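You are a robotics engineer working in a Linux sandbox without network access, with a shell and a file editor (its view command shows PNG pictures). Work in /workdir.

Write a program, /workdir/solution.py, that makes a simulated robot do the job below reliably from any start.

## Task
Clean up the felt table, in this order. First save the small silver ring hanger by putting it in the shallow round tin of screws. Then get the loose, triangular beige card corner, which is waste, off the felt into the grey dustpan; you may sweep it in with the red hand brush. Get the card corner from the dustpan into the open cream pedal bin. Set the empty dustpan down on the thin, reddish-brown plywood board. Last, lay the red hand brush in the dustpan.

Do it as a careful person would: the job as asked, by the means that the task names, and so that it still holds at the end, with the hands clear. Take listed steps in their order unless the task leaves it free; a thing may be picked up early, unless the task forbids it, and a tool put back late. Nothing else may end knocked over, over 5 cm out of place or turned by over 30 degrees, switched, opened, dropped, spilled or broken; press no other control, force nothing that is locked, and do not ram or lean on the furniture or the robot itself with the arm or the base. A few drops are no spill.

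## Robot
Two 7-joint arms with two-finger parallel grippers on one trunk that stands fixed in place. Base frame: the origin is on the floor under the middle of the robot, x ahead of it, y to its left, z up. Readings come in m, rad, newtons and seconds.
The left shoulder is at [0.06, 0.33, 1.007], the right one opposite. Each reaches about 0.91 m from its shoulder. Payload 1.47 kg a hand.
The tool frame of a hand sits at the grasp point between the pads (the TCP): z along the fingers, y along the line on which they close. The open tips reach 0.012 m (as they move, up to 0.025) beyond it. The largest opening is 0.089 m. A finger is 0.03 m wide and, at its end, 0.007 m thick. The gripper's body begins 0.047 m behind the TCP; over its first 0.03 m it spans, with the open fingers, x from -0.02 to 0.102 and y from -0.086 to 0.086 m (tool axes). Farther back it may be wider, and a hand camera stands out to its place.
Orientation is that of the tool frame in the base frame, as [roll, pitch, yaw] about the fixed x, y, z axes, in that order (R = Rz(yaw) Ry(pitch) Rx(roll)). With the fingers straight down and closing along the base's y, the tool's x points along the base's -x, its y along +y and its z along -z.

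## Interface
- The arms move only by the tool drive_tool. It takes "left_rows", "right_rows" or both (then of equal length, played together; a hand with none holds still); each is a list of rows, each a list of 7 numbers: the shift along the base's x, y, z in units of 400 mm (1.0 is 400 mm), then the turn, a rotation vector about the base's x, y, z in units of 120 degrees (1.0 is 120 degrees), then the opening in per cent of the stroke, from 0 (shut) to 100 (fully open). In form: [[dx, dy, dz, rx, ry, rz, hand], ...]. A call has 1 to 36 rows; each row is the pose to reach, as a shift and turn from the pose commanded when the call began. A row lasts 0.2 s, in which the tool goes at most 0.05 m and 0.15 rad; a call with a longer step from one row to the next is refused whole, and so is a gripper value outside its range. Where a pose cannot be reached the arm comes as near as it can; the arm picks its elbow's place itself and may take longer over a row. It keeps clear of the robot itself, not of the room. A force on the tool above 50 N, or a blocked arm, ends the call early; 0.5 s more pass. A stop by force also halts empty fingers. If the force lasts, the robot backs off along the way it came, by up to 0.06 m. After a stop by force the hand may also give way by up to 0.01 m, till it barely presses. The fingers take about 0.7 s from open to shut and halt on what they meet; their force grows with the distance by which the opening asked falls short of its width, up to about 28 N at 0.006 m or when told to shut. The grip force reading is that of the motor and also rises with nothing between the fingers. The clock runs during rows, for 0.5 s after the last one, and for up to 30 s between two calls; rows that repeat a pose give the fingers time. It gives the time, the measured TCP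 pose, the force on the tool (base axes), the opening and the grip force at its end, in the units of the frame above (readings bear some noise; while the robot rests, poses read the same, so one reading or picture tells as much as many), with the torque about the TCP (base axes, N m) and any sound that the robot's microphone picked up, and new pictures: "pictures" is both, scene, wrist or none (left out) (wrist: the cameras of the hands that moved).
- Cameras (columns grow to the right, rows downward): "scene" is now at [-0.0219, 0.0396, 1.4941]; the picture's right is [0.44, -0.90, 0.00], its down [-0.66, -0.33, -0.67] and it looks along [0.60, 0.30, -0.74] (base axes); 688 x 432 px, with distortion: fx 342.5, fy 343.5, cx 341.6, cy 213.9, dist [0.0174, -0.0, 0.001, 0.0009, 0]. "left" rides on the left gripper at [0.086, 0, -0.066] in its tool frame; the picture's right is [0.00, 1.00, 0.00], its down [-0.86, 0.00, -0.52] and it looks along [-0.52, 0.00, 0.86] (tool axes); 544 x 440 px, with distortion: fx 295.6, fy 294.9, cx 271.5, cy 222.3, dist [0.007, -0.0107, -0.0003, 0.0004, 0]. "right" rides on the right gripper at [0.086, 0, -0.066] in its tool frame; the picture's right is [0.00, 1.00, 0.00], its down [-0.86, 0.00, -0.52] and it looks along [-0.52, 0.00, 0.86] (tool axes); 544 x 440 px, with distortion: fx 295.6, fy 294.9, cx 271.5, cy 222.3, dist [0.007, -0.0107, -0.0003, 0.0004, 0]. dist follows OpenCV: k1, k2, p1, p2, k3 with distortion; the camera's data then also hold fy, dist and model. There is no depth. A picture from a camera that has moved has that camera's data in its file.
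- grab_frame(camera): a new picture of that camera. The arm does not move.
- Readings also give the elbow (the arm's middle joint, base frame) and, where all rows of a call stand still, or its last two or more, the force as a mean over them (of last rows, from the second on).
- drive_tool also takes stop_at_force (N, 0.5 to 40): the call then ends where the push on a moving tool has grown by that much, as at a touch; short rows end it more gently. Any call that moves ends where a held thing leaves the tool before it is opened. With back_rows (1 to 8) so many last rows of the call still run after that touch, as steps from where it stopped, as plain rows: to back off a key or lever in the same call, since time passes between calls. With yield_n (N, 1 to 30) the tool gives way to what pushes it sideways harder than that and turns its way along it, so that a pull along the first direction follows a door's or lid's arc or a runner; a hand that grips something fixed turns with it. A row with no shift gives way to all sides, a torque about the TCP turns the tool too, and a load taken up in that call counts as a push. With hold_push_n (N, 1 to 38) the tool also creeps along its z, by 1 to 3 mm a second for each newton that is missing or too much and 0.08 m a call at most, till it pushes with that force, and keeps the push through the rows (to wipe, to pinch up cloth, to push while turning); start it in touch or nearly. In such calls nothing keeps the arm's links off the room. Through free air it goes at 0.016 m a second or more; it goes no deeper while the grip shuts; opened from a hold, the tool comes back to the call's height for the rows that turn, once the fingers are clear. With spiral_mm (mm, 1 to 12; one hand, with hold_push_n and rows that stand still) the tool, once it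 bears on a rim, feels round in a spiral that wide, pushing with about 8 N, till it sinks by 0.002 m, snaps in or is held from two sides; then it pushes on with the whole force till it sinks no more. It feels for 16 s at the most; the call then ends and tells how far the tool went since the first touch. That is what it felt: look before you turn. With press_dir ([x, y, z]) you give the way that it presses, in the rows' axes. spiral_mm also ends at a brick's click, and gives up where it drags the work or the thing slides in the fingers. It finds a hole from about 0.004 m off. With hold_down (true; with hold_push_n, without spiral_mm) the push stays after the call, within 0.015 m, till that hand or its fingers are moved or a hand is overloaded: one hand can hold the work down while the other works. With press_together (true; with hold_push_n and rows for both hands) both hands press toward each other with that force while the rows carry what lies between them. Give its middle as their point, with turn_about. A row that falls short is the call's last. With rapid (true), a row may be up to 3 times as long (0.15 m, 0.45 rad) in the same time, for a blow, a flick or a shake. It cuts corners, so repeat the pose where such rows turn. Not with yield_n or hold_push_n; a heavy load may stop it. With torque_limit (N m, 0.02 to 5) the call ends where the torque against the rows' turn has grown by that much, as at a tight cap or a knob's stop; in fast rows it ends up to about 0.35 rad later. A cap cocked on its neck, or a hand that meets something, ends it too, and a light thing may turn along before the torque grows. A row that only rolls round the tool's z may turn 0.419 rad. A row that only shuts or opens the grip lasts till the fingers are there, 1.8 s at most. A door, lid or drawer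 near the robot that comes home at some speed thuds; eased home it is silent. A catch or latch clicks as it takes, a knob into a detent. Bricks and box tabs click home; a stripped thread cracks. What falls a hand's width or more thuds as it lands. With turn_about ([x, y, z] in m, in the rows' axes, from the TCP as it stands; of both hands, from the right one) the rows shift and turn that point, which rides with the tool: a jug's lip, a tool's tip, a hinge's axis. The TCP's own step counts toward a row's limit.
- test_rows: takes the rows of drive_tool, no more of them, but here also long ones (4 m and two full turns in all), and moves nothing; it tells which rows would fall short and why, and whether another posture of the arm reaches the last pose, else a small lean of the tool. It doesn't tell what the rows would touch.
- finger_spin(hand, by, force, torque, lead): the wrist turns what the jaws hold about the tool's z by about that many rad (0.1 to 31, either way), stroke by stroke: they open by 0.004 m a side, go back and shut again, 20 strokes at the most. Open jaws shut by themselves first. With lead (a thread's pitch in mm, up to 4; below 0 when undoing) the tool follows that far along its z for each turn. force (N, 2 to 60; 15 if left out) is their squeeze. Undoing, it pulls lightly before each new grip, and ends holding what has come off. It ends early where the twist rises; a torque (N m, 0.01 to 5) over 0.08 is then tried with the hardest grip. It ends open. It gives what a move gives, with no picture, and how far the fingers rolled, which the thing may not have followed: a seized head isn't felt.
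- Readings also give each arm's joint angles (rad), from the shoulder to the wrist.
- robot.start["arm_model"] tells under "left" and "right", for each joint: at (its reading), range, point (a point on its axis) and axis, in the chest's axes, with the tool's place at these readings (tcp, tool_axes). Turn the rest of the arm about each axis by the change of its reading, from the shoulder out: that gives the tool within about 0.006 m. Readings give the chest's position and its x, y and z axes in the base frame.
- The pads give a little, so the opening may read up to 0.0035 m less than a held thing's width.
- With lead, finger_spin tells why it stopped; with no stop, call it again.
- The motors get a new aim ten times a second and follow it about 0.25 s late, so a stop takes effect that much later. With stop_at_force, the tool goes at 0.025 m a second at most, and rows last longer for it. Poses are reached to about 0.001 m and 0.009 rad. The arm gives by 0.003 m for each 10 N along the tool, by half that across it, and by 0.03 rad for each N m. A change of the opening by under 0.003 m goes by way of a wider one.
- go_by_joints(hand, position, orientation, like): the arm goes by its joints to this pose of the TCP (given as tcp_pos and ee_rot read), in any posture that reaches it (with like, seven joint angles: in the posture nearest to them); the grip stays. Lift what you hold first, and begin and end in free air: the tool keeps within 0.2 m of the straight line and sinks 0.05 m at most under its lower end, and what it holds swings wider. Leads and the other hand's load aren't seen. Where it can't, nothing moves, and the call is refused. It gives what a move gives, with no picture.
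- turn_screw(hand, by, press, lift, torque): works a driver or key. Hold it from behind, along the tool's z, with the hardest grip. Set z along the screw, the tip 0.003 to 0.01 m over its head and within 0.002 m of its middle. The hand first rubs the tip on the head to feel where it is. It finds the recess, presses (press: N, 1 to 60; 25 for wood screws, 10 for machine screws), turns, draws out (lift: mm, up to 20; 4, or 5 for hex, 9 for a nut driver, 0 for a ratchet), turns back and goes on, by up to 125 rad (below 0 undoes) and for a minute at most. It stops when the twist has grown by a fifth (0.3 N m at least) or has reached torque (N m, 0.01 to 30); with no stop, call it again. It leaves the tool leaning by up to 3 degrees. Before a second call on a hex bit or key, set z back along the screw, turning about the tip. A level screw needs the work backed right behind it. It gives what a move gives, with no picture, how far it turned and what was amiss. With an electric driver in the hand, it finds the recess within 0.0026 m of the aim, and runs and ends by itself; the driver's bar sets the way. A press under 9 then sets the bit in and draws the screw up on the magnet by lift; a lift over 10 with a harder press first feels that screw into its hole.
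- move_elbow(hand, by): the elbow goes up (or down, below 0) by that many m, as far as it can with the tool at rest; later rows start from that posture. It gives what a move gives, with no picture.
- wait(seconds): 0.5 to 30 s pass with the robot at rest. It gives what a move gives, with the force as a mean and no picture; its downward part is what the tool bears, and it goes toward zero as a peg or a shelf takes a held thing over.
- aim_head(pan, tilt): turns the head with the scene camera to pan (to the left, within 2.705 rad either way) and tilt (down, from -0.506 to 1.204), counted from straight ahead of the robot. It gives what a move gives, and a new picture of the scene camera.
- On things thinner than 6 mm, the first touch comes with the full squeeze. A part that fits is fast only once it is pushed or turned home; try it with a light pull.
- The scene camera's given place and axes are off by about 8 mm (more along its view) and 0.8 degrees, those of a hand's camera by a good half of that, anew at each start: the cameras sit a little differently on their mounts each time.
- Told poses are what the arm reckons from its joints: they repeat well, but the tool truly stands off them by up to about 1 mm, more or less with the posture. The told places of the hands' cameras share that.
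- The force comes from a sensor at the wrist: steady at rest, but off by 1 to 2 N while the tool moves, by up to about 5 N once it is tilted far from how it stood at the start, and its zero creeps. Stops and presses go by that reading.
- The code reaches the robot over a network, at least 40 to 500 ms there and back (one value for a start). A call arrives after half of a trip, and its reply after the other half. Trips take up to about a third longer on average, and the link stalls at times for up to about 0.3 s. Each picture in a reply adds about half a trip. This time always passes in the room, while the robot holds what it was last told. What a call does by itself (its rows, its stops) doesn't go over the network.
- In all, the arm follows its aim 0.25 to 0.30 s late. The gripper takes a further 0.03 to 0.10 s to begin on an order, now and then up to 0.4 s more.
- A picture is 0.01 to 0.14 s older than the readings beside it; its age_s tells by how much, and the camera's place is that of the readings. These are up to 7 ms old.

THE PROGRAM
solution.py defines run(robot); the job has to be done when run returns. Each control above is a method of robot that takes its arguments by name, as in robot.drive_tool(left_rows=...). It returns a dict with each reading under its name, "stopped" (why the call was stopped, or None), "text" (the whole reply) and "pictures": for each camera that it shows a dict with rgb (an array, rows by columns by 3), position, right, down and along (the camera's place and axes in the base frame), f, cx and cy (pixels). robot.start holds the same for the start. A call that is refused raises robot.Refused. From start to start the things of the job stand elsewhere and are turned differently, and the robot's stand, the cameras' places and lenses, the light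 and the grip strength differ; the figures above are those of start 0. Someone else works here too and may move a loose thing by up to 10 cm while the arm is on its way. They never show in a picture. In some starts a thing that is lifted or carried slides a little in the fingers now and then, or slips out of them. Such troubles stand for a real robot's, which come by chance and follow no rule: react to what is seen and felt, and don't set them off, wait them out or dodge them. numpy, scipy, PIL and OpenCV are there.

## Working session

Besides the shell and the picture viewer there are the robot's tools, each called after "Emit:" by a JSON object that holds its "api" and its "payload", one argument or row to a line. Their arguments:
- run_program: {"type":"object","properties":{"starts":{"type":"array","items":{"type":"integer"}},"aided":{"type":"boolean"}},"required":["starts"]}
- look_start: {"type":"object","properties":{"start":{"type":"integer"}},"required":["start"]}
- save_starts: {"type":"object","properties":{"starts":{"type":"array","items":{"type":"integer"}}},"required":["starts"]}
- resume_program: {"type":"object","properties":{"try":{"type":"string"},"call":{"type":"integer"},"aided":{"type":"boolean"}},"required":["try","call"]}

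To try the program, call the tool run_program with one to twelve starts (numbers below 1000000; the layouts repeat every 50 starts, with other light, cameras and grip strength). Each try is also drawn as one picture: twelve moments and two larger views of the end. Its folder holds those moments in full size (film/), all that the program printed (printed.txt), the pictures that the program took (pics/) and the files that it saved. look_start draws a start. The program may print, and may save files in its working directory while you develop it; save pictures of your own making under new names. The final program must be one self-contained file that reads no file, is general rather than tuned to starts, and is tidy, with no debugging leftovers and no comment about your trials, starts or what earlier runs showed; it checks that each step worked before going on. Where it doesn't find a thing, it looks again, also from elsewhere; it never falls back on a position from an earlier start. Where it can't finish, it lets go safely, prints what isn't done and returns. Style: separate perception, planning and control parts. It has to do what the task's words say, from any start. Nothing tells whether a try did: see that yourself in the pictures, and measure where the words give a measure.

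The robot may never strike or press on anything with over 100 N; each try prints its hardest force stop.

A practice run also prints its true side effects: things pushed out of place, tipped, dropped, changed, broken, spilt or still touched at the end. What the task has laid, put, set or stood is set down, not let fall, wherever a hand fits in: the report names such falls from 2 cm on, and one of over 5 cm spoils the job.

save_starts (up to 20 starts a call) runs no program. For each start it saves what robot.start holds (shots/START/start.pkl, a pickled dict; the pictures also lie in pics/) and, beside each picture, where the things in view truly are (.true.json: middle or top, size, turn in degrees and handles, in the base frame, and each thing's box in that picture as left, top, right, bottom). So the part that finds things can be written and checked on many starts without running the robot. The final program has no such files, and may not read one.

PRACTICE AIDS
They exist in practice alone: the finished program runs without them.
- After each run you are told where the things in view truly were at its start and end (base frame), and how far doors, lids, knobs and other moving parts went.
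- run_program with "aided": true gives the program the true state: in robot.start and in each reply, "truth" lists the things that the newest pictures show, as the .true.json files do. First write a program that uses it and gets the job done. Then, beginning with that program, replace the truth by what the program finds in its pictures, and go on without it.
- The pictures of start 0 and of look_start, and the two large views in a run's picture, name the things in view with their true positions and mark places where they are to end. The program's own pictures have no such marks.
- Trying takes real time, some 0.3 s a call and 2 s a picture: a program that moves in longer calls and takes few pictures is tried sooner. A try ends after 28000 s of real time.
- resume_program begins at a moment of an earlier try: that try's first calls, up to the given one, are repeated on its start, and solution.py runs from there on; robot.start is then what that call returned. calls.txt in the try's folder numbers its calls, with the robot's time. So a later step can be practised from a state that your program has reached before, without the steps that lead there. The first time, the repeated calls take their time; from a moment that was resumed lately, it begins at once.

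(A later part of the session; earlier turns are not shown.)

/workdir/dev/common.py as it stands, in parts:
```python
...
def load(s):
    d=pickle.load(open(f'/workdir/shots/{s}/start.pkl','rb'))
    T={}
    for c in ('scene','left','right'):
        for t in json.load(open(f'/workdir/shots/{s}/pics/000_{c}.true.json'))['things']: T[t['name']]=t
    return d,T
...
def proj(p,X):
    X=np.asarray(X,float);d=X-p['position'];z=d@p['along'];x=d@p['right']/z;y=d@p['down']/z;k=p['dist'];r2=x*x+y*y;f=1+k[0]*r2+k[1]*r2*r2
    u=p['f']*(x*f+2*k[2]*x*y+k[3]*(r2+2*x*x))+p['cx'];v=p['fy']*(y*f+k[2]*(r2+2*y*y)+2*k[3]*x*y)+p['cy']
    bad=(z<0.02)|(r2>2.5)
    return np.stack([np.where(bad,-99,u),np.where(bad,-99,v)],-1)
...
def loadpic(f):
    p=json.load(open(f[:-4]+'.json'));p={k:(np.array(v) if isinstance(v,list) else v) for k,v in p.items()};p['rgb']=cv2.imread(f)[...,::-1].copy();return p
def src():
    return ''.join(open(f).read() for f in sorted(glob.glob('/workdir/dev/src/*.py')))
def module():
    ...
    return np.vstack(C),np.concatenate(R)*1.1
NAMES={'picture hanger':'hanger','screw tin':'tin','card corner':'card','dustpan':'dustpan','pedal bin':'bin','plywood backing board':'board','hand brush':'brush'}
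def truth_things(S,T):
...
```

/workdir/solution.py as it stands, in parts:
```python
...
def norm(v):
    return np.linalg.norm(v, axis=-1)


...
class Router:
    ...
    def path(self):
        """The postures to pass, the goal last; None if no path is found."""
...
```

View /tmp/m.png

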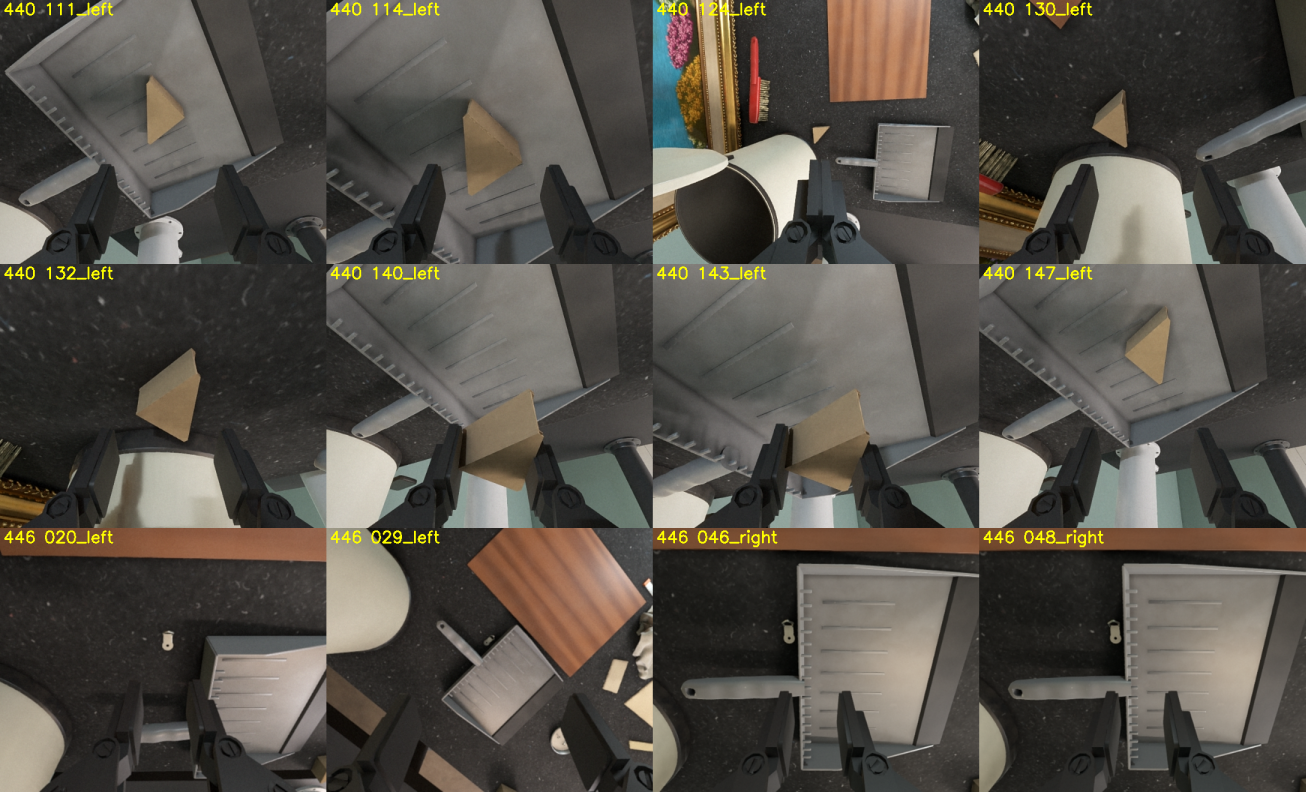

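```bash
cd /workdir/dev; awk 'length>120' src/*.py; cat src/*.py > /workdir/solution.py; python3 -m py_compile /workdir/solution.py; cp /workdir/solution.py final_v3.py; rm -rf src_v3; cp -r src src_v3; cat > proof.py <<'EOF'
"proof.py RUN: for each try, the last close look at the tin and into the bin"
import sys,glob,os; sys.path.insert(0,'/workdir/dev')
from common import *
tiles=[]
for d in sorted(glob.glob('/workdir/runs/%s_start*'%sys.argv[1])):
    s=int(d.split('start')[-1]);_,T=load(s%50);pics=[loadpic(f) for f in sorted(glob.glob(d+'/pics/*_left.png')+glob.glob(d+'/pics/*_right.png'))];row=[]
    for name,z,half,far in (('screw tin',.81,.06,.42),('pedal bin',.83,.15,.75)):
        c=np.array([*T[name]['centre'][:2],z]);best=np.zeros((150,150,3),np.uint8)
        for p in pics:
            v=p['position']-c;uv=proj(p,c);dist=np.linalg.norm(v)
            if dist<far and 30<uv[0]<514 and 20<uv[1]<330 and (np.linalg.norm(v[:2])<(.38 if name=='pedal bin' else .7)*v[2]):
                r=int(half*p['f']/dist);im=cv2.getRectSubPix(p['rgb'],(2*r,2*r),tuple(map(float,uv)));im=cv2.resize(im,(150,150),interpolation=cv2.INTER_CUBIC)
                best=(255*(im/255)**(.6 if name=='pedal bin' else 1)).astype(np.uint8)
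        row.append(best)
    tiles.append(cv2.putText(np.hstack(row)[...,::-1].copy(),str(s),(3,16),0,.6,(0,255,255),2))
while len(tiles)%4: tiles.append(tiles[0]*0)
cv2.imwrite('/tmp/proof.png',np.vstack([np.hstack(tiles[i:i+4]) for i in range(0,len(tiles),4)]))
EOF
python3 proof.py 056; cp /tmp/proof.png /tmp/proof056.png
```

```text
(no output)
```

Emit:
{"api": "run_program", "payload": {
  "starts": [446,452,453,454,455,456,457,458,459,460,461,462]
}}

```text
start 446: the program ran to its end; ended at 474 s after 246 calls; force stops 0; side effects: none; picture: runs/057_start446/film.png
truly, at the start (base frame, m): picture hanger middle [0.64, 0.13, 0.807], turned 0.0 degrees; screw tin middle [0.592, -0.213, 0.807], turned 72.0 degrees; card corner middle [0.357, -0.211, 0.813], turned -168.0 degrees; dustpan middle [0.52, 0.038, 0.832], turned -90.0 degrees; pedal bin middle [0.495, 0.414, 0.972], turned -160.0 degrees; plywood backing board middle [0.871, 0.096, 0.802], turned -91.0 degrees; hand brush middle [1.053, 0.453, 0.839], turned -167.0 degrees; pedal bin lid middle [0.547, 0.275, 1.274], turned to 94.0 degrees (shut 0.0, open 94.0)
truly, at the end (base frame, m): screw tin middle [0.592, -0.213, 0.807], turned 72.0 degrees; dustpan middle [0.912, 0.111, 0.836], turned -90.0 degrees; pedal bin middle [0.499, 0.407, 0.972], turned -159.0 degrees; plywood backing board middle [0.871, 0.096, 0.802], turned -91.0 degrees; hand brush middle [0.962, 0.061, 0.847], turned -180.0 degrees; pedal bin lid middle [0.553, 0.269, 1.274], turned to 94.0 degrees (shut 0.0, open 94.0)
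truly, parts that move: pedal bin lid turns from 0 (shut) to 94 (open) degrees: 94 at the start, 94 to 94 on the way, 94 at the end; pedal turns from 0 (shut) to 6 (open) degrees: -0 at the start, -0 to -0 on the way, -0 at the end; stapler base turns from 170 (shut) to 0 (open) degrees: 0.2 at the start, 0.2 to 0.2 on the way, 0.2 at the end; stapler handle turns from 0 (shut) to 8 (open) degrees: -0 at the start, -0 to -0 on the way, -0 at the end
Trying again: something has moved.
The dustpan rests on the board but overhangs it, and no hand can set it straight.
The table is cleaned up.

start 452: the program ran to its end; ended at 297 s after 149 calls; force stops 0; side effects: none; picture: runs/057_start452/film.png
truly, at the start (base frame, m): picture hanger middle [0.489, 0.28, 0.807], turned 0.0 degrees; screw tin middle [0.471, -0.146, 0.807], turned 110.0 degrees; card corner middle [0.402, -0.036, 0.813], turned -11.0 degrees; dustpan middle [0.37, 0.187, 0.832], turned -90.0 degrees; pedal bin middle [0.34, 0.51, 0.972], turned 0.0 degrees; plywood backing board middle [0.744, 0.359, 0.802], turned 106.0 degrees; hand brush middle [0.807, 0.664, 0.839], turned -167.0 degrees
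truly, at the end (base frame, m): picture hanger middle [0.478, -0.145, 0.814], turned -53.0 degrees; screw tin middle [0.471, -0.146, 0.807], turned 110.0 degrees; dustpan middle [0.742, 0.358, 0.836], turned 105.0 degrees; pedal bin middle [0.34, 0.51, 0.972], turned 0.0 degrees; plywood backing board middle [0.744, 0.359, 0.802], turned 106.0 degrees; hand brush middle [0.766, 0.404, 0.847], turned 165.0 degrees; pedal bin lid middle [0.34, 0.658, 1.274], turned to 94.0 degrees (shut 0.0, open 94.0); pedal middle [0.34, 0.36, 0.839], turned to -0.0 degrees (shut 0.0, open 6.0)
truly, parts that move: pedal turns from 0 (shut) to 6 (open) degrees: -0 at the start, -0 to -0 on the way, -0 at the end; stapler base turns from 170 (shut) to 0 (open) degrees: 0.1 at the start, 0.1 to 0.1 on the way, 0.1 at the end; stapler handle turns from 0 (shut) to 8 (open) degrees: -0 at the start, -0 to -0 on the way, -0 at the end; pedal bin lid turns from 0 (shut) to 94 (open) degrees: 94 at the start, 94 to 94 on the way, 94 at the end
The table is cleaned up.

start 453: the program ran to its end; ended at 286 s after 155 calls; force stops 0; side effects: none; picture: runs/057_start453/film.png
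truly, at the start (base frame, m): picture hanger middle [0.489, 0.38, 0.807], turned 0.0 degrees; screw tin middle [0.533, 0.0, 0.807], turned 172.0 degrees; card corner middle [0.412, 0.019, 0.813], turned 85.0 degrees; dustpan middle [0.37, 0.288, 0.832], turned -90.0 degrees; pedal bin middle [0.325, 0.646, 0.972], turned -97.0 degrees; plywood backing board middle [0.857, 0.391, 0.802], turned 0.0 degrees; hand brush middle [0.901, 0.652, 0.839], turned -162.0 degrees
truly, at the end (base frame, m): picture hanger middle [0.535, 0.002, 0.813], turned -32.0 degrees; screw tin middle [0.533, 0.0, 0.807], turned 172.0 degrees; dustpan middle [0.853, 0.388, 0.836], turned -180.0 degrees; pedal bin middle [0.325, 0.646, 0.972], turned -97.0 degrees; plywood backing board middle [0.857, 0.391, 0.802], turned 0.0 degrees; hand brush middle [0.837, 0.368, 0.846], turned 136.0 degrees; pedal bin lid middle [0.472, 0.627, 1.274], turned to 94.0 degrees (shut 0.0, open 94.0); pedal middle [0.176, 0.665, 0.839], turned to -0.0 degrees (shut 0.0, open 6.0)
truly, parts that move: stapler base turns from 170 (shut) to 0 (open) degrees: 0.2 at the start, 0.2 to 0.2 on the way, 0.2 at the end; stapler handle turns from 0 (shut) to 8 (open) degrees: -0 at the start, -0 to -0 on the way, -0 at the end; pedal bin lid turns from 0 (shut) to 94 (open) degrees: 94 at the start, 94 to 94 on the way, 94 at the end; pedal turns from 0 (shut) to 6 (open) degrees: -0 at the start, -0 to -0 on the way, -0 at the end
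The table is cleaned up.

start 454: the program ran to its end; ended at 299 s after 164 calls; force stops 0; side effects: none; picture: runs/057_start454/film.png
truly, at the start (base frame, m): picture hanger middle [0.489, 0.28, 0.807], turned 0.0 degrees; screw tin middle [0.564, -0.029, 0.807], turned -84.0 degrees; card corner middle [0.364, -0.362, 0.813], turned -99.0 degrees; dustpan middle [0.37, 0.188, 0.832], turned -90.0 degrees; pedal bin middle [0.35, 0.583, 0.972], turned -102.0 degrees; plywood backing board middle [0.775, 0.266, 0.802], turned -6.0 degrees; hand brush middle [0.69, 0.554, 0.839], turned -10.0 degrees; pedal bin lid middle [0.495, 0.554, 1.274], turned to 94.0 degrees (shut 0.0, open 94.0)
truly, at the end (base frame, m): picture hanger middle [0.571, -0.028, 0.813], turned -25.0 degrees; screw tin middle [0.564, -0.029, 0.807], turned -84.0 degrees; dustpan middle [0.771, 0.269, 0.836], turned 175.0 degrees; pedal bin middle [0.35, 0.583, 0.972], turned -102.0 degrees; plywood backing board middle [0.775, 0.266, 0.802], turned -6.0 degrees; hand brush middle [0.743, 0.308, 0.846], turned -126.0 degrees; pedal bin lid middle [0.495, 0.554, 1.274], turned to 94.0 degrees (shut 0.0, open 94.0); pedal middle [0.203, 0.613, 0.839], turned to -0.0 degrees (shut 0.0, open 6.0)
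truly, parts that move: pedal bin lid turns from 0 (shut) to 94 (open) degrees: 94 at the start, 94 to 94 on the way, 94 at the end; pedal turns from 0 (shut) to 6 (open) degrees: -0 at the start, -0 to -0 on the way, -0 at the end; stapler base turns from 170 (shut) to 0 (open) degrees: 0.2 at the start, 0.2 to 0.2 on the way, 0.2 at the end; stapler handle turns from 0 (shut) to 8 (open) degrees: -0 at the start, -0 to -0 on the way, -0 at the end
The table is cleaned up.

start 455: the program ran to its end; ended at 272 s after 147 calls; force stops 0; side effects: none; picture: runs/057_start455/film.png
truly, at the start (base frame, m): picture hanger middle [0.489, 0.28, 0.807], turned 0.0 degrees; screw tin middle [0.557, -0.078, 0.807], turned -140.0 degrees; card corner middle [0.268, -0.184, 0.813], turned -147.0 degrees; dustpan middle [0.37, 0.188, 0.832], turned -90.0 degrees; pedal bin middle [0.323, 0.579, 0.973], turned -172.0 degrees; plywood backing board middle [0.7, 0.25, 0.802], turned -90.0 degrees; hand brush middle [0.58, 0.583, 0.839], turned 117.0 degrees; pedal bin lid middle [0.343, 0.43, 1.274], turned to 94.0 degrees (shut 0.0, open 94.0)
truly, at the end (base frame, m): picture hanger middle [0.564, -0.084, 0.813], turned -56.0 degrees; screw tin middle [0.557, -0.078, 0.807], turned -140.0 degrees; dustpan middle [0.697, 0.25, 0.836], turned 91.0 degrees; pedal bin middle [0.323, 0.579, 0.973], turned -172.0 degrees; plywood backing board middle [0.7, 0.25, 0.802], turned -90.0 degrees; hand brush middle [0.683, 0.271, 0.846], turned 46.0 degrees; pedal bin lid middle [0.343, 0.43, 1.274], turned to 94.0 degrees (shut 0.0, open 94.0)
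truly, parts that move: pedal bin lid turns from 0 (shut) to 94 (open) degrees: 94 at the start, 94 to 94 on the way, 94 at the end; stapler base turns from 170 (shut) to 0 (open) degrees: 0.2 at the start, 0.2 to 0.2 on the way, 0.2 at the end; stapler handle turns from 0 (shut) to 8 (open) degrees: -0 at the start, -0 to -0 on the way, -0 at the end; pedal turns from 0 (shut) to 6 (open) degrees: -0 at the start, -0 to -0 on the way, -0 at the end
The table is cleaned up.

start 456: the program ran to its end; ended at 303 s after 163 calls; force stops 0; side effects: none; picture: runs/057_start456/film.png
truly, at the start (base frame, m): picture hanger middle [0.489, 0.28, 0.807], turned 0.0 degrees; screw tin middle [0.472, -0.054, 0.807], turned -36.0 degrees; card corner middle [0.351, -0.064, 0.813], turned 1.0 degrees; dustpan middle [0.37, 0.188, 0.832], turned -90.0 degrees; pedal bin middle [0.312, 0.54, 0.972], turned -114.0 degrees; plywood backing board middle [0.7, 0.25, 0.802], turned -90.0 degrees; hand brush middle [0.602, 0.584, 0.839], turned -57.0 degrees; pedal bin lid middle [0.447, 0.48, 1.274], turned to 94.0 degrees (shut 0.0, open 94.0)
truly, at the end (base frame, m): picture hanger middle [0.48, -0.06, 0.813], turned -63.0 degrees; screw tin middle [0.472, -0.054, 0.807], turned -36.0 degrees; dustpan middle [0.693, 0.254, 0.836], turned 91.0 degrees; pedal bin middle [0.312, 0.54, 0.972], turned -114.0 degrees; plywood backing board middle [0.7, 0.25, 0.802], turned -90.0 degrees; hand brush middle [0.707, 0.266, 0.846], turned 136.0 degrees; pedal bin lid middle [0.447, 0.48, 1.274], turned to 94.0 degrees (shut 0.0, open 94.0); pedal middle [0.175, 0.601, 0.839], turned to -0.0 degrees (shut 0.0, open 6.0)
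truly, parts that move: pedal bin lid turns from 0 (shut) to 94 (open) degrees: 94 at the start, 94 to 94 on the way, 94 at the end; stapler base turns from 170 (shut) to 0 (open) degrees: 0.2 at the start, 0.2 to 0.2 on the way, 0.2 at the end; stapler handle turns from 0 (shut) to 8 (open) degrees: -0 at the start, -0 to -0 on the way, -0 at the end; pedal turns from 0 (shut) to 6 (open) degrees: -0 at the start, -0 to -0 on the way, -0 at the end
The table is cleaned up.

start 457: the program ran to its end; ended at 326 s after 158 calls; force stops 0; side effects: none; picture: runs/057_start457/film.png
truly, at the start (base frame, m): picture hanger middle [0.489, 0.33, 0.807], turned 0.0 degrees; screw tin middle [0.543, -0.078, 0.807], turned -164.0 degrees; card corner middle [0.328, -0.113, 0.813], turned 40.0 degrees; dustpan middle [0.37, 0.238, 0.832], turned -90.0 degrees; pedal bin middle [0.351, 0.614, 0.972], turned 168.0 degrees; plywood backing board middle [0.733, 0.279, 0.802], turned -174.0 degrees; hand brush middle [0.688, 0.638, 0.839], turned -42.0 degrees; pedal bin lid middle [0.32, 0.469, 1.274], turned to 94.0 degrees (shut 0.0, open 94.0)
truly, at the end (base frame, m): picture hanger middle [0.545, -0.078, 0.811], turned -58.0 degrees; screw tin middle [0.543, -0.078, 0.807], turned -164.0 degrees; dustpan middle [0.733, 0.278, 0.836], turned -173.0 degrees; pedal bin middle [0.351, 0.614, 0.972], turned 168.0 degrees; plywood backing board middle [0.733, 0.279, 0.802], turned -174.0 degrees; hand brush middle [0.636, 0.297, 0.826], turned -54.0 degrees; pedal bin lid middle [0.32, 0.469, 1.274], turned to 94.0 degrees (shut 0.0, open 94.0)
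truly, parts that move: pedal bin lid turns from 0 (shut) to 94 (open) degrees: 94 at the start, 94 to 94 on the way, 94 at the end; stapler base turns from 170 (shut) to 0 (open) degrees: 0.2 at the start, 0.2 to 0.2 on the way, 0.2 at the end; stapler handle turns from 0 (shut) to 8 (open) degrees: -0 at the start, -0 to -0 on the way, -0 at the end; pedal turns from 0 (shut) to 6 (open) degrees: -0 at the start, -0 to -0 on the way, -0 at the end
Trying again: something has moved.
Trying again: the brush slipped out of the fingers.
The table is cleaned up.

start 458: the program ran to its end; ended at 291 s after 148 calls; force stops 0; side effects: none; picture: runs/057_start458/film.png
truly, at the start (base frame, m): picture hanger middle [0.539, 0.23, 0.807], turned 0.0 degrees; screw tin middle [0.52, -0.109, 0.807], turned -123.0 degrees; card corner middle [0.389, -0.264, 0.813], turned -59.0 degrees; dustpan middle [0.42, 0.138, 0.832], turned -90.0 degrees; pedal bin middle [0.363, 0.488, 0.972], turned -97.0 degrees; plywood backing board middle [0.825, 0.294, 0.802], turned 112.0 degrees; hand brush middle [0.689, 0.647, 0.839], turned 3.0 degrees; pedal bin lid middle [0.51, 0.469, 1.274], turned to 94.0 degrees (shut 0.0, open 94.0)
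truly, at the end (base frame, m): picture hanger middle [0.527, -0.11, 0.813], turned -26.0 degrees; screw tin middle [0.52, -0.109, 0.807], turned -123.0 degrees; dustpan middle [0.822, 0.291, 0.836], turned 112.0 degrees; pedal bin middle [0.363, 0.488, 0.972], turned -97.0 degrees; plywood backing board middle [0.825, 0.294, 0.802], turned 112.0 degrees; hand brush middle [0.751, 0.358, 0.83], turned 3.0 degrees; pedal bin lid middle [0.51, 0.469, 1.274], turned to 94.0 degrees (shut 0.0, open 94.0); pedal middle [0.214, 0.507, 0.839], turned to -0.0 degrees (shut 0.0, open 6.0)
truly, parts that move: pedal bin lid turns from 0 (shut) to 94 (open) degrees: 94 at the start, 94 to 94 on the way, 94 at the end; pedal turns from 0 (shut) to 6 (open) degrees: -0 at the start, -0 to -0 on the way, -0 at the end; stapler base turns from 170 (shut) to 0 (open) degrees: 0.2 at the start, 0.2 to 0.2 on the way, 0.2 at the end; stapler handle turns from 0 (shut) to 8 (open) degrees: -0 at the start, -0 to -0 on the way, -0 at the end
The table is cleaned up.

start 459: the program ran to its end; ended at 293 s after 160 calls; force stops 0; side effects: none; picture: runs/057_start459/film.png
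truly, at the start (base frame, m): picture hanger middle [0.544, -0.572, 0.807], turned -45.0 degrees; screw tin middle [0.308, -0.901, 0.807], turned 70.0 degrees; card corner middle [0.221, -0.78, 0.813], turned 97.0 degrees; dustpan middle [0.394, -0.553, 0.832], turned -135.0 degrees; pedal bin middle [0.569, -0.251, 0.972], turned 144.0 degrees; plywood backing board middle [0.728, -0.799, 0.802], turned 130.0 degrees; pedal bin lid middle [0.482, -0.37, 1.274], turned to 94.0 degrees (shut 0.0, open 94.0)
truly, at the end (base frame, m): picture hanger middle [0.312, -0.904, 0.814], turned -85.0 degrees; screw tin middle [0.308, -0.901, 0.807], turned 70.0 degrees; dustpan middle [0.726, -0.794, 0.836], turned 129.0 degrees; pedal bin middle [0.569, -0.251, 0.972], turned 144.0 degrees; plywood backing board middle [0.728, -0.799, 0.802], turned 130.0 degrees; hand brush middle [0.735, -0.734, 0.847], turned -128.0 degrees; pedal bin lid middle [0.482, -0.37, 1.274], turned to 94.0 degrees (shut 0.0, open 94.0)
truly, parts that move: pedal bin lid turns from 0 (shut) to 94 (open) degrees: 94 at the start, 94 to 94 on the way, 94 at the end; pedal turns from 0 (shut) to 6 (open) degrees: -0 at the start, -0 to -0 on the way, -0 at the end; stapler base turns from 170 (shut) to 0 (open) degrees: 0.2 at the start, 0.2 to 0.2 on the way, 0.2 at the end; stapler handle turns from 0 (shut) to 8 (open) degrees: -0 at the start, -0 to -0 on the way, -0 at the end
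Trying again: something has moved.
The table is cleaned up.

start 460: the program ran to its end; ended at 305 s after 152 calls; force stops 0; side effects: none; picture: runs/057_start460/film.png
truly, at the start (base frame, m): picture hanger middle [0.489, 0.28, 0.807], turned 0.0 degrees; screw tin middle [0.443, -0.178, 0.807], turned 177.0 degrees; card corner middle [0.229, -0.114, 0.813], turned 127.0 degrees; dustpan middle [0.37, 0.188, 0.832], turned -90.0 degrees; pedal bin middle [0.336, 0.566, 0.972], turned 161.0 degrees; plywood backing board middle [0.7, 0.25, 0.802], turned -90.0 degrees; hand brush middle [0.887, 0.589, 0.839], turned -111.0 degrees; pedal bin lid middle [0.288, 0.426, 1.274], turned to 94.0 degrees (shut 0.0, open 94.0)
truly, at the end (base frame, m): picture hanger middle [0.446, -0.187, 0.813], turned -95.0 degrees; screw tin middle [0.443, -0.178, 0.807], turned 177.0 degrees; dustpan middle [0.697, 0.249, 0.836], turned 91.0 degrees; pedal bin middle [0.336, 0.566, 0.972], turned 161.0 degrees; plywood backing board middle [0.7, 0.25, 0.802], turned -90.0 degrees; hand brush middle [0.711, 0.263, 0.846], turned 136.0 degrees; pedal bin lid middle [0.288, 0.426, 1.274], turned to 94.0 degrees (shut 0.0, open 94.0)
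truly, parts that move: pedal bin lid turns from 0 (shut) to 94 (open) degrees: 94 at the start, 94 to 94 on the way, 94 at the end; stapler base turns from 170 (shut) to 0 (open) degrees: 0.2 at the start, 0.2 to 0.2 on the way, 0.2 at the end; stapler handle turns from 0 (shut) to 8 (open) degrees: -0 at the start, -0 to -0 on the way, -0 at the end; pedal turns from 0 (shut) to 6 (open) degrees: -0 at the start, -0 to -0 on the way, -0 at the end
Trying again: the way down is not free.
The table is cleaned up.

start 461: the program ran to its end; ended at 231 s after 128 calls; force stops 0; side effects: none; picture: runs/057_start461/film.png
truly, at the start (base frame, m): picture hanger middle [0.489, 0.33, 0.807], turned 0.0 degrees; screw tin middle [0.536, -0.042, 0.807], turned -56.0 degrees; card corner middle [0.304, -0.009, 0.813], turned 136.0 degrees; dustpan middle [0.37, 0.238, 0.832], turned -90.0 degrees; pedal bin middle [0.364, 0.638, 0.972], turned -9.0 degrees; plywood backing board middle [0.7, 0.3, 0.802], turned -90.0 degrees; hand brush middle [0.781, 0.62, 0.839], turned -34.0 degrees
truly, at the end (base frame, m): screw tin middle [0.536, -0.042, 0.807], turned -56.0 degrees; dustpan middle [0.699, 0.295, 0.836], turned 90.0 degrees; pedal bin middle [0.364, 0.638, 0.972], turned -9.0 degrees; plywood backing board middle [0.7, 0.3, 0.802], turned -90.0 degrees; hand brush middle [0.684, 0.337, 0.847], turned 45.0 degrees; pedal bin lid middle [0.387, 0.784, 1.274], turned to 94.0 degrees (shut 0.0, open 94.0); pedal middle [0.341, 0.49, 0.839], turned to -0.0 degrees (shut 0.0, open 6.0)
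truly, parts that move: pedal turns from 0 (shut) to 6 (open) degrees: -0 at the start, -0 to -0 on the way, -0 at the end; stapler base turns from 170 (shut) to 0 (open) degrees: 0.2 at the start, 0.2 to 0.2 on the way, 0.2 at the end; stapler handle turns from 0 (shut) to 8 (open) degrees: -0 at the start, -0 to -0 on the way, -0 at the end; pedal bin lid turns from 0 (shut) to 94 (open) degrees: 94 at the start, 94 to 94 on the way, 94 at the end
The table is cleaned up.

start 462: the program ran to its end; ended at 283 s after 141 calls; force stops 0; side effects: none; picture: runs/057_start462/film.png
truly, at the start (base frame, m): picture hanger middle [0.489, 0.33, 0.807], turned 0.0 degrees; screw tin middle [0.549, -0.031, 0.807], turned -49.0 degrees; card corner middle [0.367, -0.136, 0.813], turned 28.0 degrees; dustpan middle [0.37, 0.238, 0.832], turned -90.0 degrees; pedal bin middle [0.321, 0.584, 0.972], turned -73.0 degrees; plywood backing board middle [0.7, 0.3, 0.802], turned -90.0 degrees; hand brush middle [0.719, 0.613, 0.839], turned 2.0 degrees
truly, at the end (base frame, m): picture hanger middle [0.551, -0.027, 0.812], turned -30.0 degrees; screw tin middle [0.549, -0.031, 0.807], turned -49.0 degrees; dustpan middle [0.696, 0.3, 0.836], turned 91.0 degrees; pedal bin middle [0.321, 0.584, 0.972], turned -73.0 degrees; plywood backing board middle [0.7, 0.3, 0.802], turned -90.0 degrees; hand brush middle [0.68, 0.316, 0.846], turned 46.0 degrees; pedal bin lid middle [0.462, 0.628, 1.274], turned to 94.0 degrees (shut 0.0, open 94.0); pedal middle [0.178, 0.539, 0.839], turned to -0.0 degrees (shut 0.0, open 6.0)
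truly, parts that move: stapler base turns from 170 (shut) to 0 (open) degrees: 0.2 at the start, 0.2 to 0.2 on the way, 0.2 at the end; pedal turns from 0 (shut) to 6 (open) degrees: -0 at the start, -0 to -0 on the way, -0 at the end; pedal bin lid turns from 0 (shut) to 94 (open) degrees: 94 at the start, 94 to 94 on the way, 94 at the end; stapler handle turns from 0 (shut) to 8 (open) degrees: -0 at the start, -0 to -0 on the way, -0 at the end
The table is cleaned up.
```

View /tmp/proof056.png

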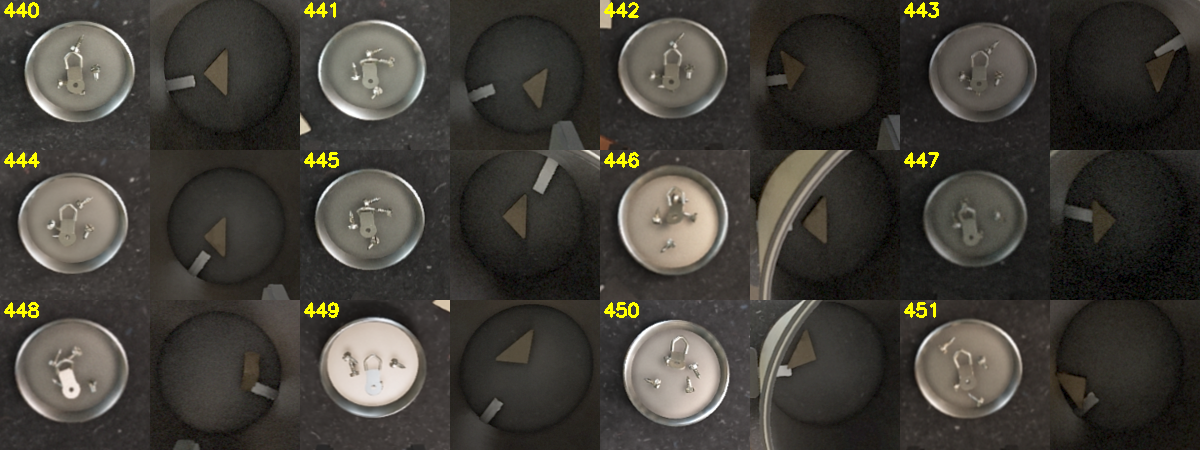

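```bash
cd /workdir/dev; cmp final_v3.py ../solution.py && echo same; python3 proof.py 057; ls ../runs | tail -15
```

```text
same
056_start449
056_start450
056_start451
057_start446
057_start452
057_start453
057_start454
057_start455
057_start456
057_start457
057_start458
057_start459
057_start460
057_start461
057_start462
```

View /tmp/proof.png

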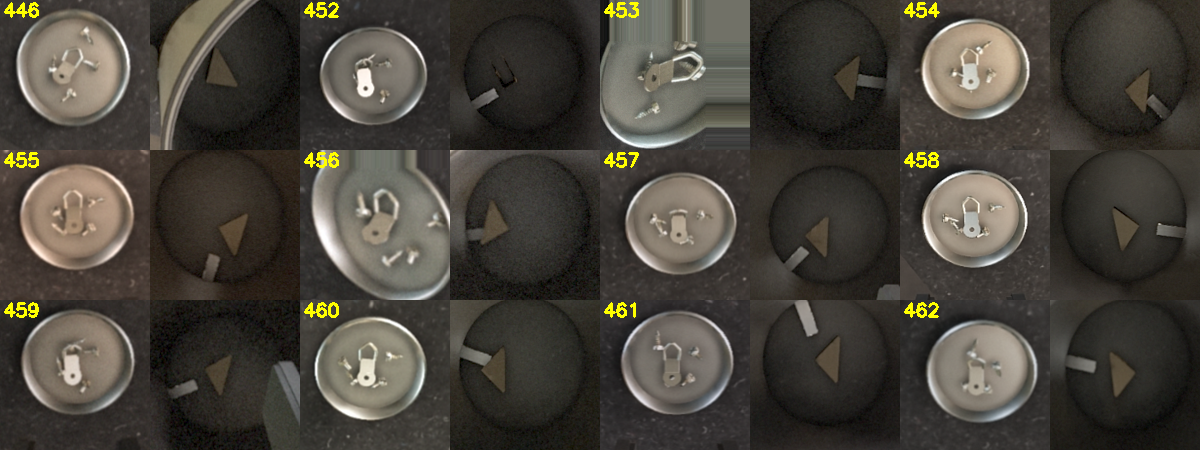

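View /workdir/runs/057_start457/film.png

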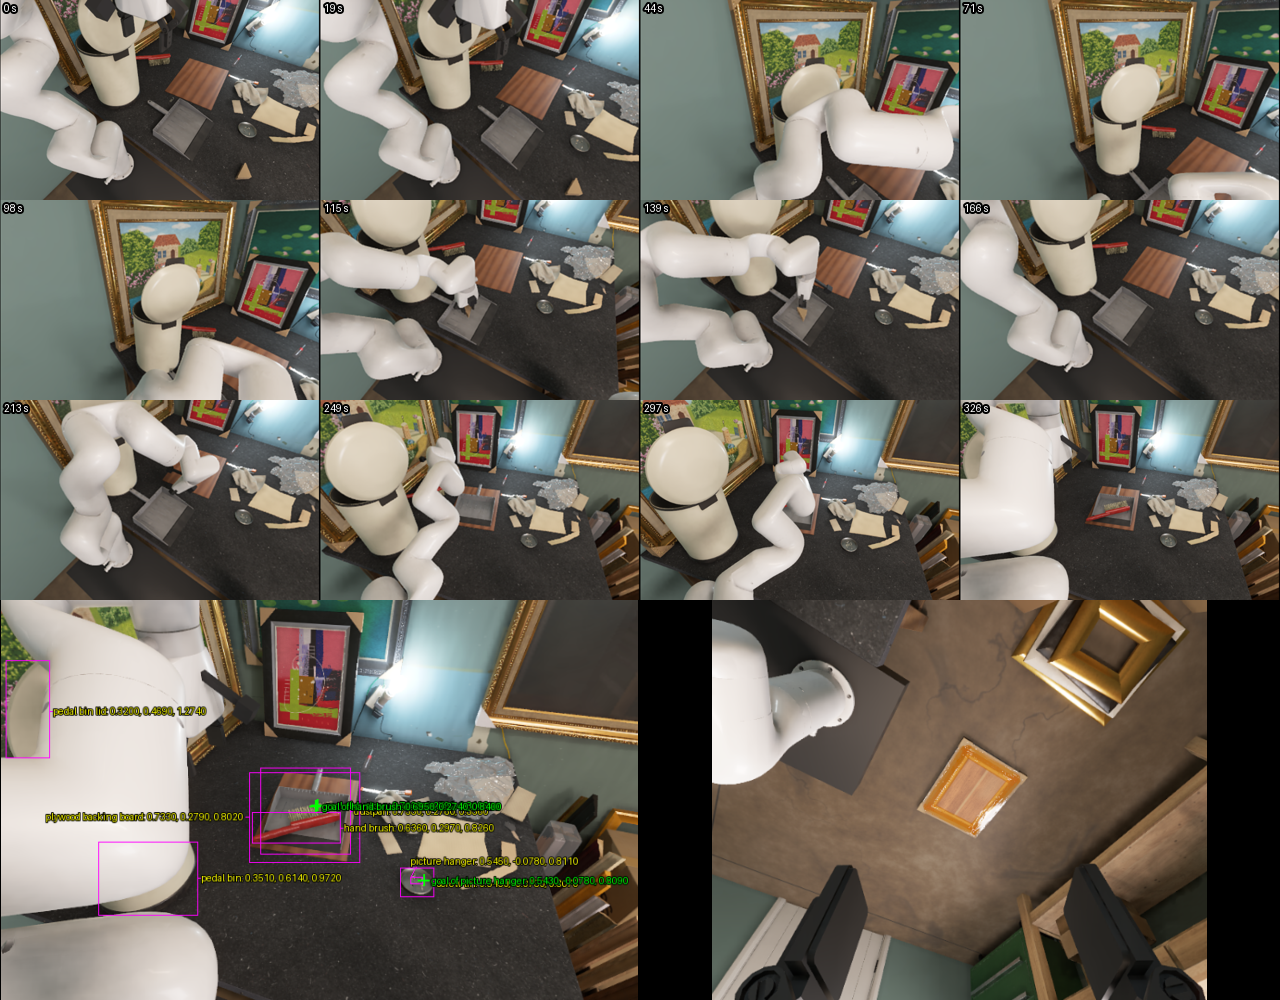

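View /workdir/runs/057_start458/film.png

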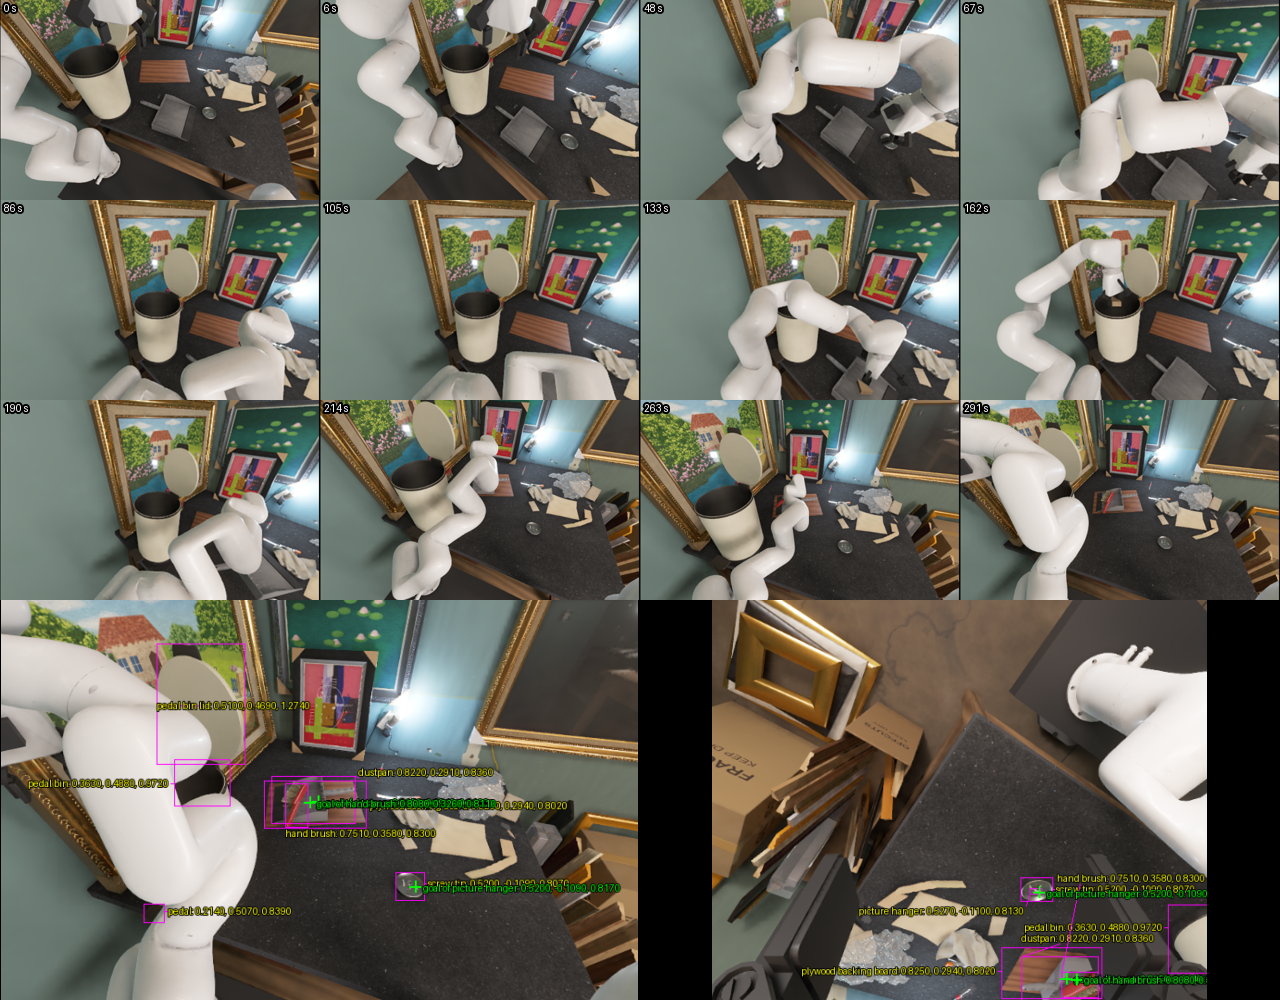

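```bash
cd /workdir; cat dev/proof.py | head -60; for s in 457 458 452; do echo == $s; cat runs/057_start$s/printed.txt | tail -12; ls runs/057_start$s runs/057_start$s/film; ls runs/057_start$s/pics/*.png | tail -8; done
```

```text
"proof.py RUN: for each try, the last close look at the tin and into the bin"
import sys,glob,os; sys.path.insert(0,'/workdir/dev')
from common import *
tiles=[]
for d in sorted(glob.glob('/workdir/runs/%s_start*'%sys.argv[1])):
    s=int(d.split('start')[-1]);_,T=load(s%50);pics=[loadpic(f) for f in sorted(glob.glob(d+'/pics/*_left.png')+glob.glob(d+'/pics/*_right.png'))];row=[]
    for name,z,half,far in (('screw tin',.81,.06,.42),('pedal bin',.83,.15,.75)):
        c=np.array([*T[name]['centre'][:2],z]);best=np.zeros((150,150,3),np.uint8)
        for p in pics:
            v=p['position']-c;uv=proj(p,c);dist=np.linalg.norm(v)
            if dist<far and 30<uv[0]<514 and 20<uv[1]<330 and (np.linalg.norm(v[:2])<(.38 if name=='pedal bin' else .7)*v[2]):
                r=int(half*p['f']/dist);im=cv2.getRectSubPix(p['rgb'],(2*r,2*r),tuple(map(float,uv)));im=cv2.resize(im,(150,150),interpolation=cv2.INTER_CUBIC)
                best=(255*(im/255)**(.6 if name=='pedal bin' else 1)).astype(np.uint8)
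        row.append(best)
    tiles.append(cv2.putText(np.hstack(row)[...,::-1].copy(),str(s),(3,16),0,.6,(0,255,255),2))
while len(tiles)%4: tiles.append(tiles[0]*0)
cv2.imwrite('/tmp/proof.png',np.vstack([np.hstack(tiles[i:i+4]) for i in range(0,len(tiles),4)]))
== 457
Trying again: something has moved.
Trying again: the brush slipped out of the fingers.
The table is cleaned up.
runs/057_start457:
calls.txt
film
film.png
pics
printed.txt
solution.py

runs/057_start457/film:
00_0s.png
01_19s.png
02_44s.png
03_71s.png
04_98s.png
05_115s.png
06_139s.png
07_166s.png
08_213s.png
09_249s.png
10_297s.png
11_326s.png
runs/057_start457/pics/159_left.png
runs/057_start457/pics/162_left.png
runs/057_start457/pics/168_left.png
runs/057_start457/pics/169_scene.png
runs/057_start457/pics/171_left.png
runs/057_start457/pics/172_scene.png
runs/057_start457/pics/176_left.png
runs/057_start457/pics/186_scene.png
== 458
The table is cleaned up.
runs/057_start458:
calls.txt
film
film.png
pics
printed.txt
solution.py

runs/057_start458/film:
00_0s.png
01_6s.png
02_48s.png
03_67s.png
04_86s.png
05_105s.png
06_133s.png
07_162s.png
08_190s.png
09_214s.png
10_263s.png
11_291s.png
runs/057_start458/pics/145_left.png
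runs/057_start458/pics/148_left.png
runs/057_start458/pics/153_left.png
runs/057_start458/pics/154_scene.png
runs/057_start458/pics/156_left.png
runs/057_start458/pics/157_scene.png
runs/057_start458/pics/161_left.png
runs/057_start458/pics/173_scene.png
== 452
The table is cleaned up.
runs/057_start452:
calls.txt
film
film.png
pics
printed.txt
solution.py

runs/057_start452/film:
00_0s.png
01_6s.png
02_50s.png
03_68s.png
04_88s.png
05_115s.png
06_136s.png
07_176s.png
08_207s.png
09_236s.png
10_279s.png
11_297s.png
runs/057_start452/pics/142_left.png
runs/057_start452/pics/151_left.png
runs/057_start452/pics/154_left.png
runs/057_start452/pics/160_left.png
runs/057_start452/pics/163_left.png
runs/057_start452/pics/164_scene.png
runs/057_start452/pics/168_left.png
runs/057_start452/pics/175_scene.png
```

```bash
cd /workdir; python3 - <<'E'
import cv2,numpy as np,glob
def L(f): return cv2.imread(f)
def crop(im,x,y,w,h,s=4): return cv2.resize(im[y:y+h,x:x+w],None,fx=s,fy=s,interpolation=cv2.INTER_CUBIC)
a=L('runs/057_start457/pics/176_left.png');b=L('runs/057_start457/pics/186_scene.png')
c=L('runs/057_start458/pics/161_left.png');d=L('runs/057_start458/pics/173_scene.png')
b=crop(b,255,160,136,110);d=crop(d,270,160,136,110)
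cv2.imwrite('/tmp/chk57.png',np.vstack([np.hstack([a,b]),np.hstack([c,d])]))
E
sed -n 160,190p runs/057_start457/calls.txt | cut -c1-160; grep -n "pictures\|grab" runs/057_start452/calls.txt | cut -c1-120 | head -60
```

```text
26:26 74.5 s grab_frame
28:28 79.1 s grab_frame
34:34 90.0 s grab_frame
36:36 95.1 s grab_frame
40:40 101.6 s grab_frame
44:44 107.0 s grab_frame
46:46 111.7 s grab_frame
52:52 122.2 s grab_frame
54:54 126.7 s grab_frame
59:59 135.9 s grab_frame
62:62 140.3 s grab_frame
64:64 145.0 s grab_frame
72:72 160.8 s grab_frame
74:74 166.2 s grab_frame
78:78 173.0 s grab_frame
87:87 187.5 s grab_frame
91:91 193.3 s grab_frame
95:95 199.4 s grab_frame
99:99 207.1 s grab_frame
101:101 211.4 s grab_frame
112:112 228.5 s grab_frame
115:115 234.5 s grab_frame
120:120 242.6 s grab_frame
128:128 256.5 s grab_frame
130:130 261.9 s grab_frame
136:136 273.4 s grab_frame
138:138 277.7 s grab_frame
143:143 286.8 s grab_frame
```

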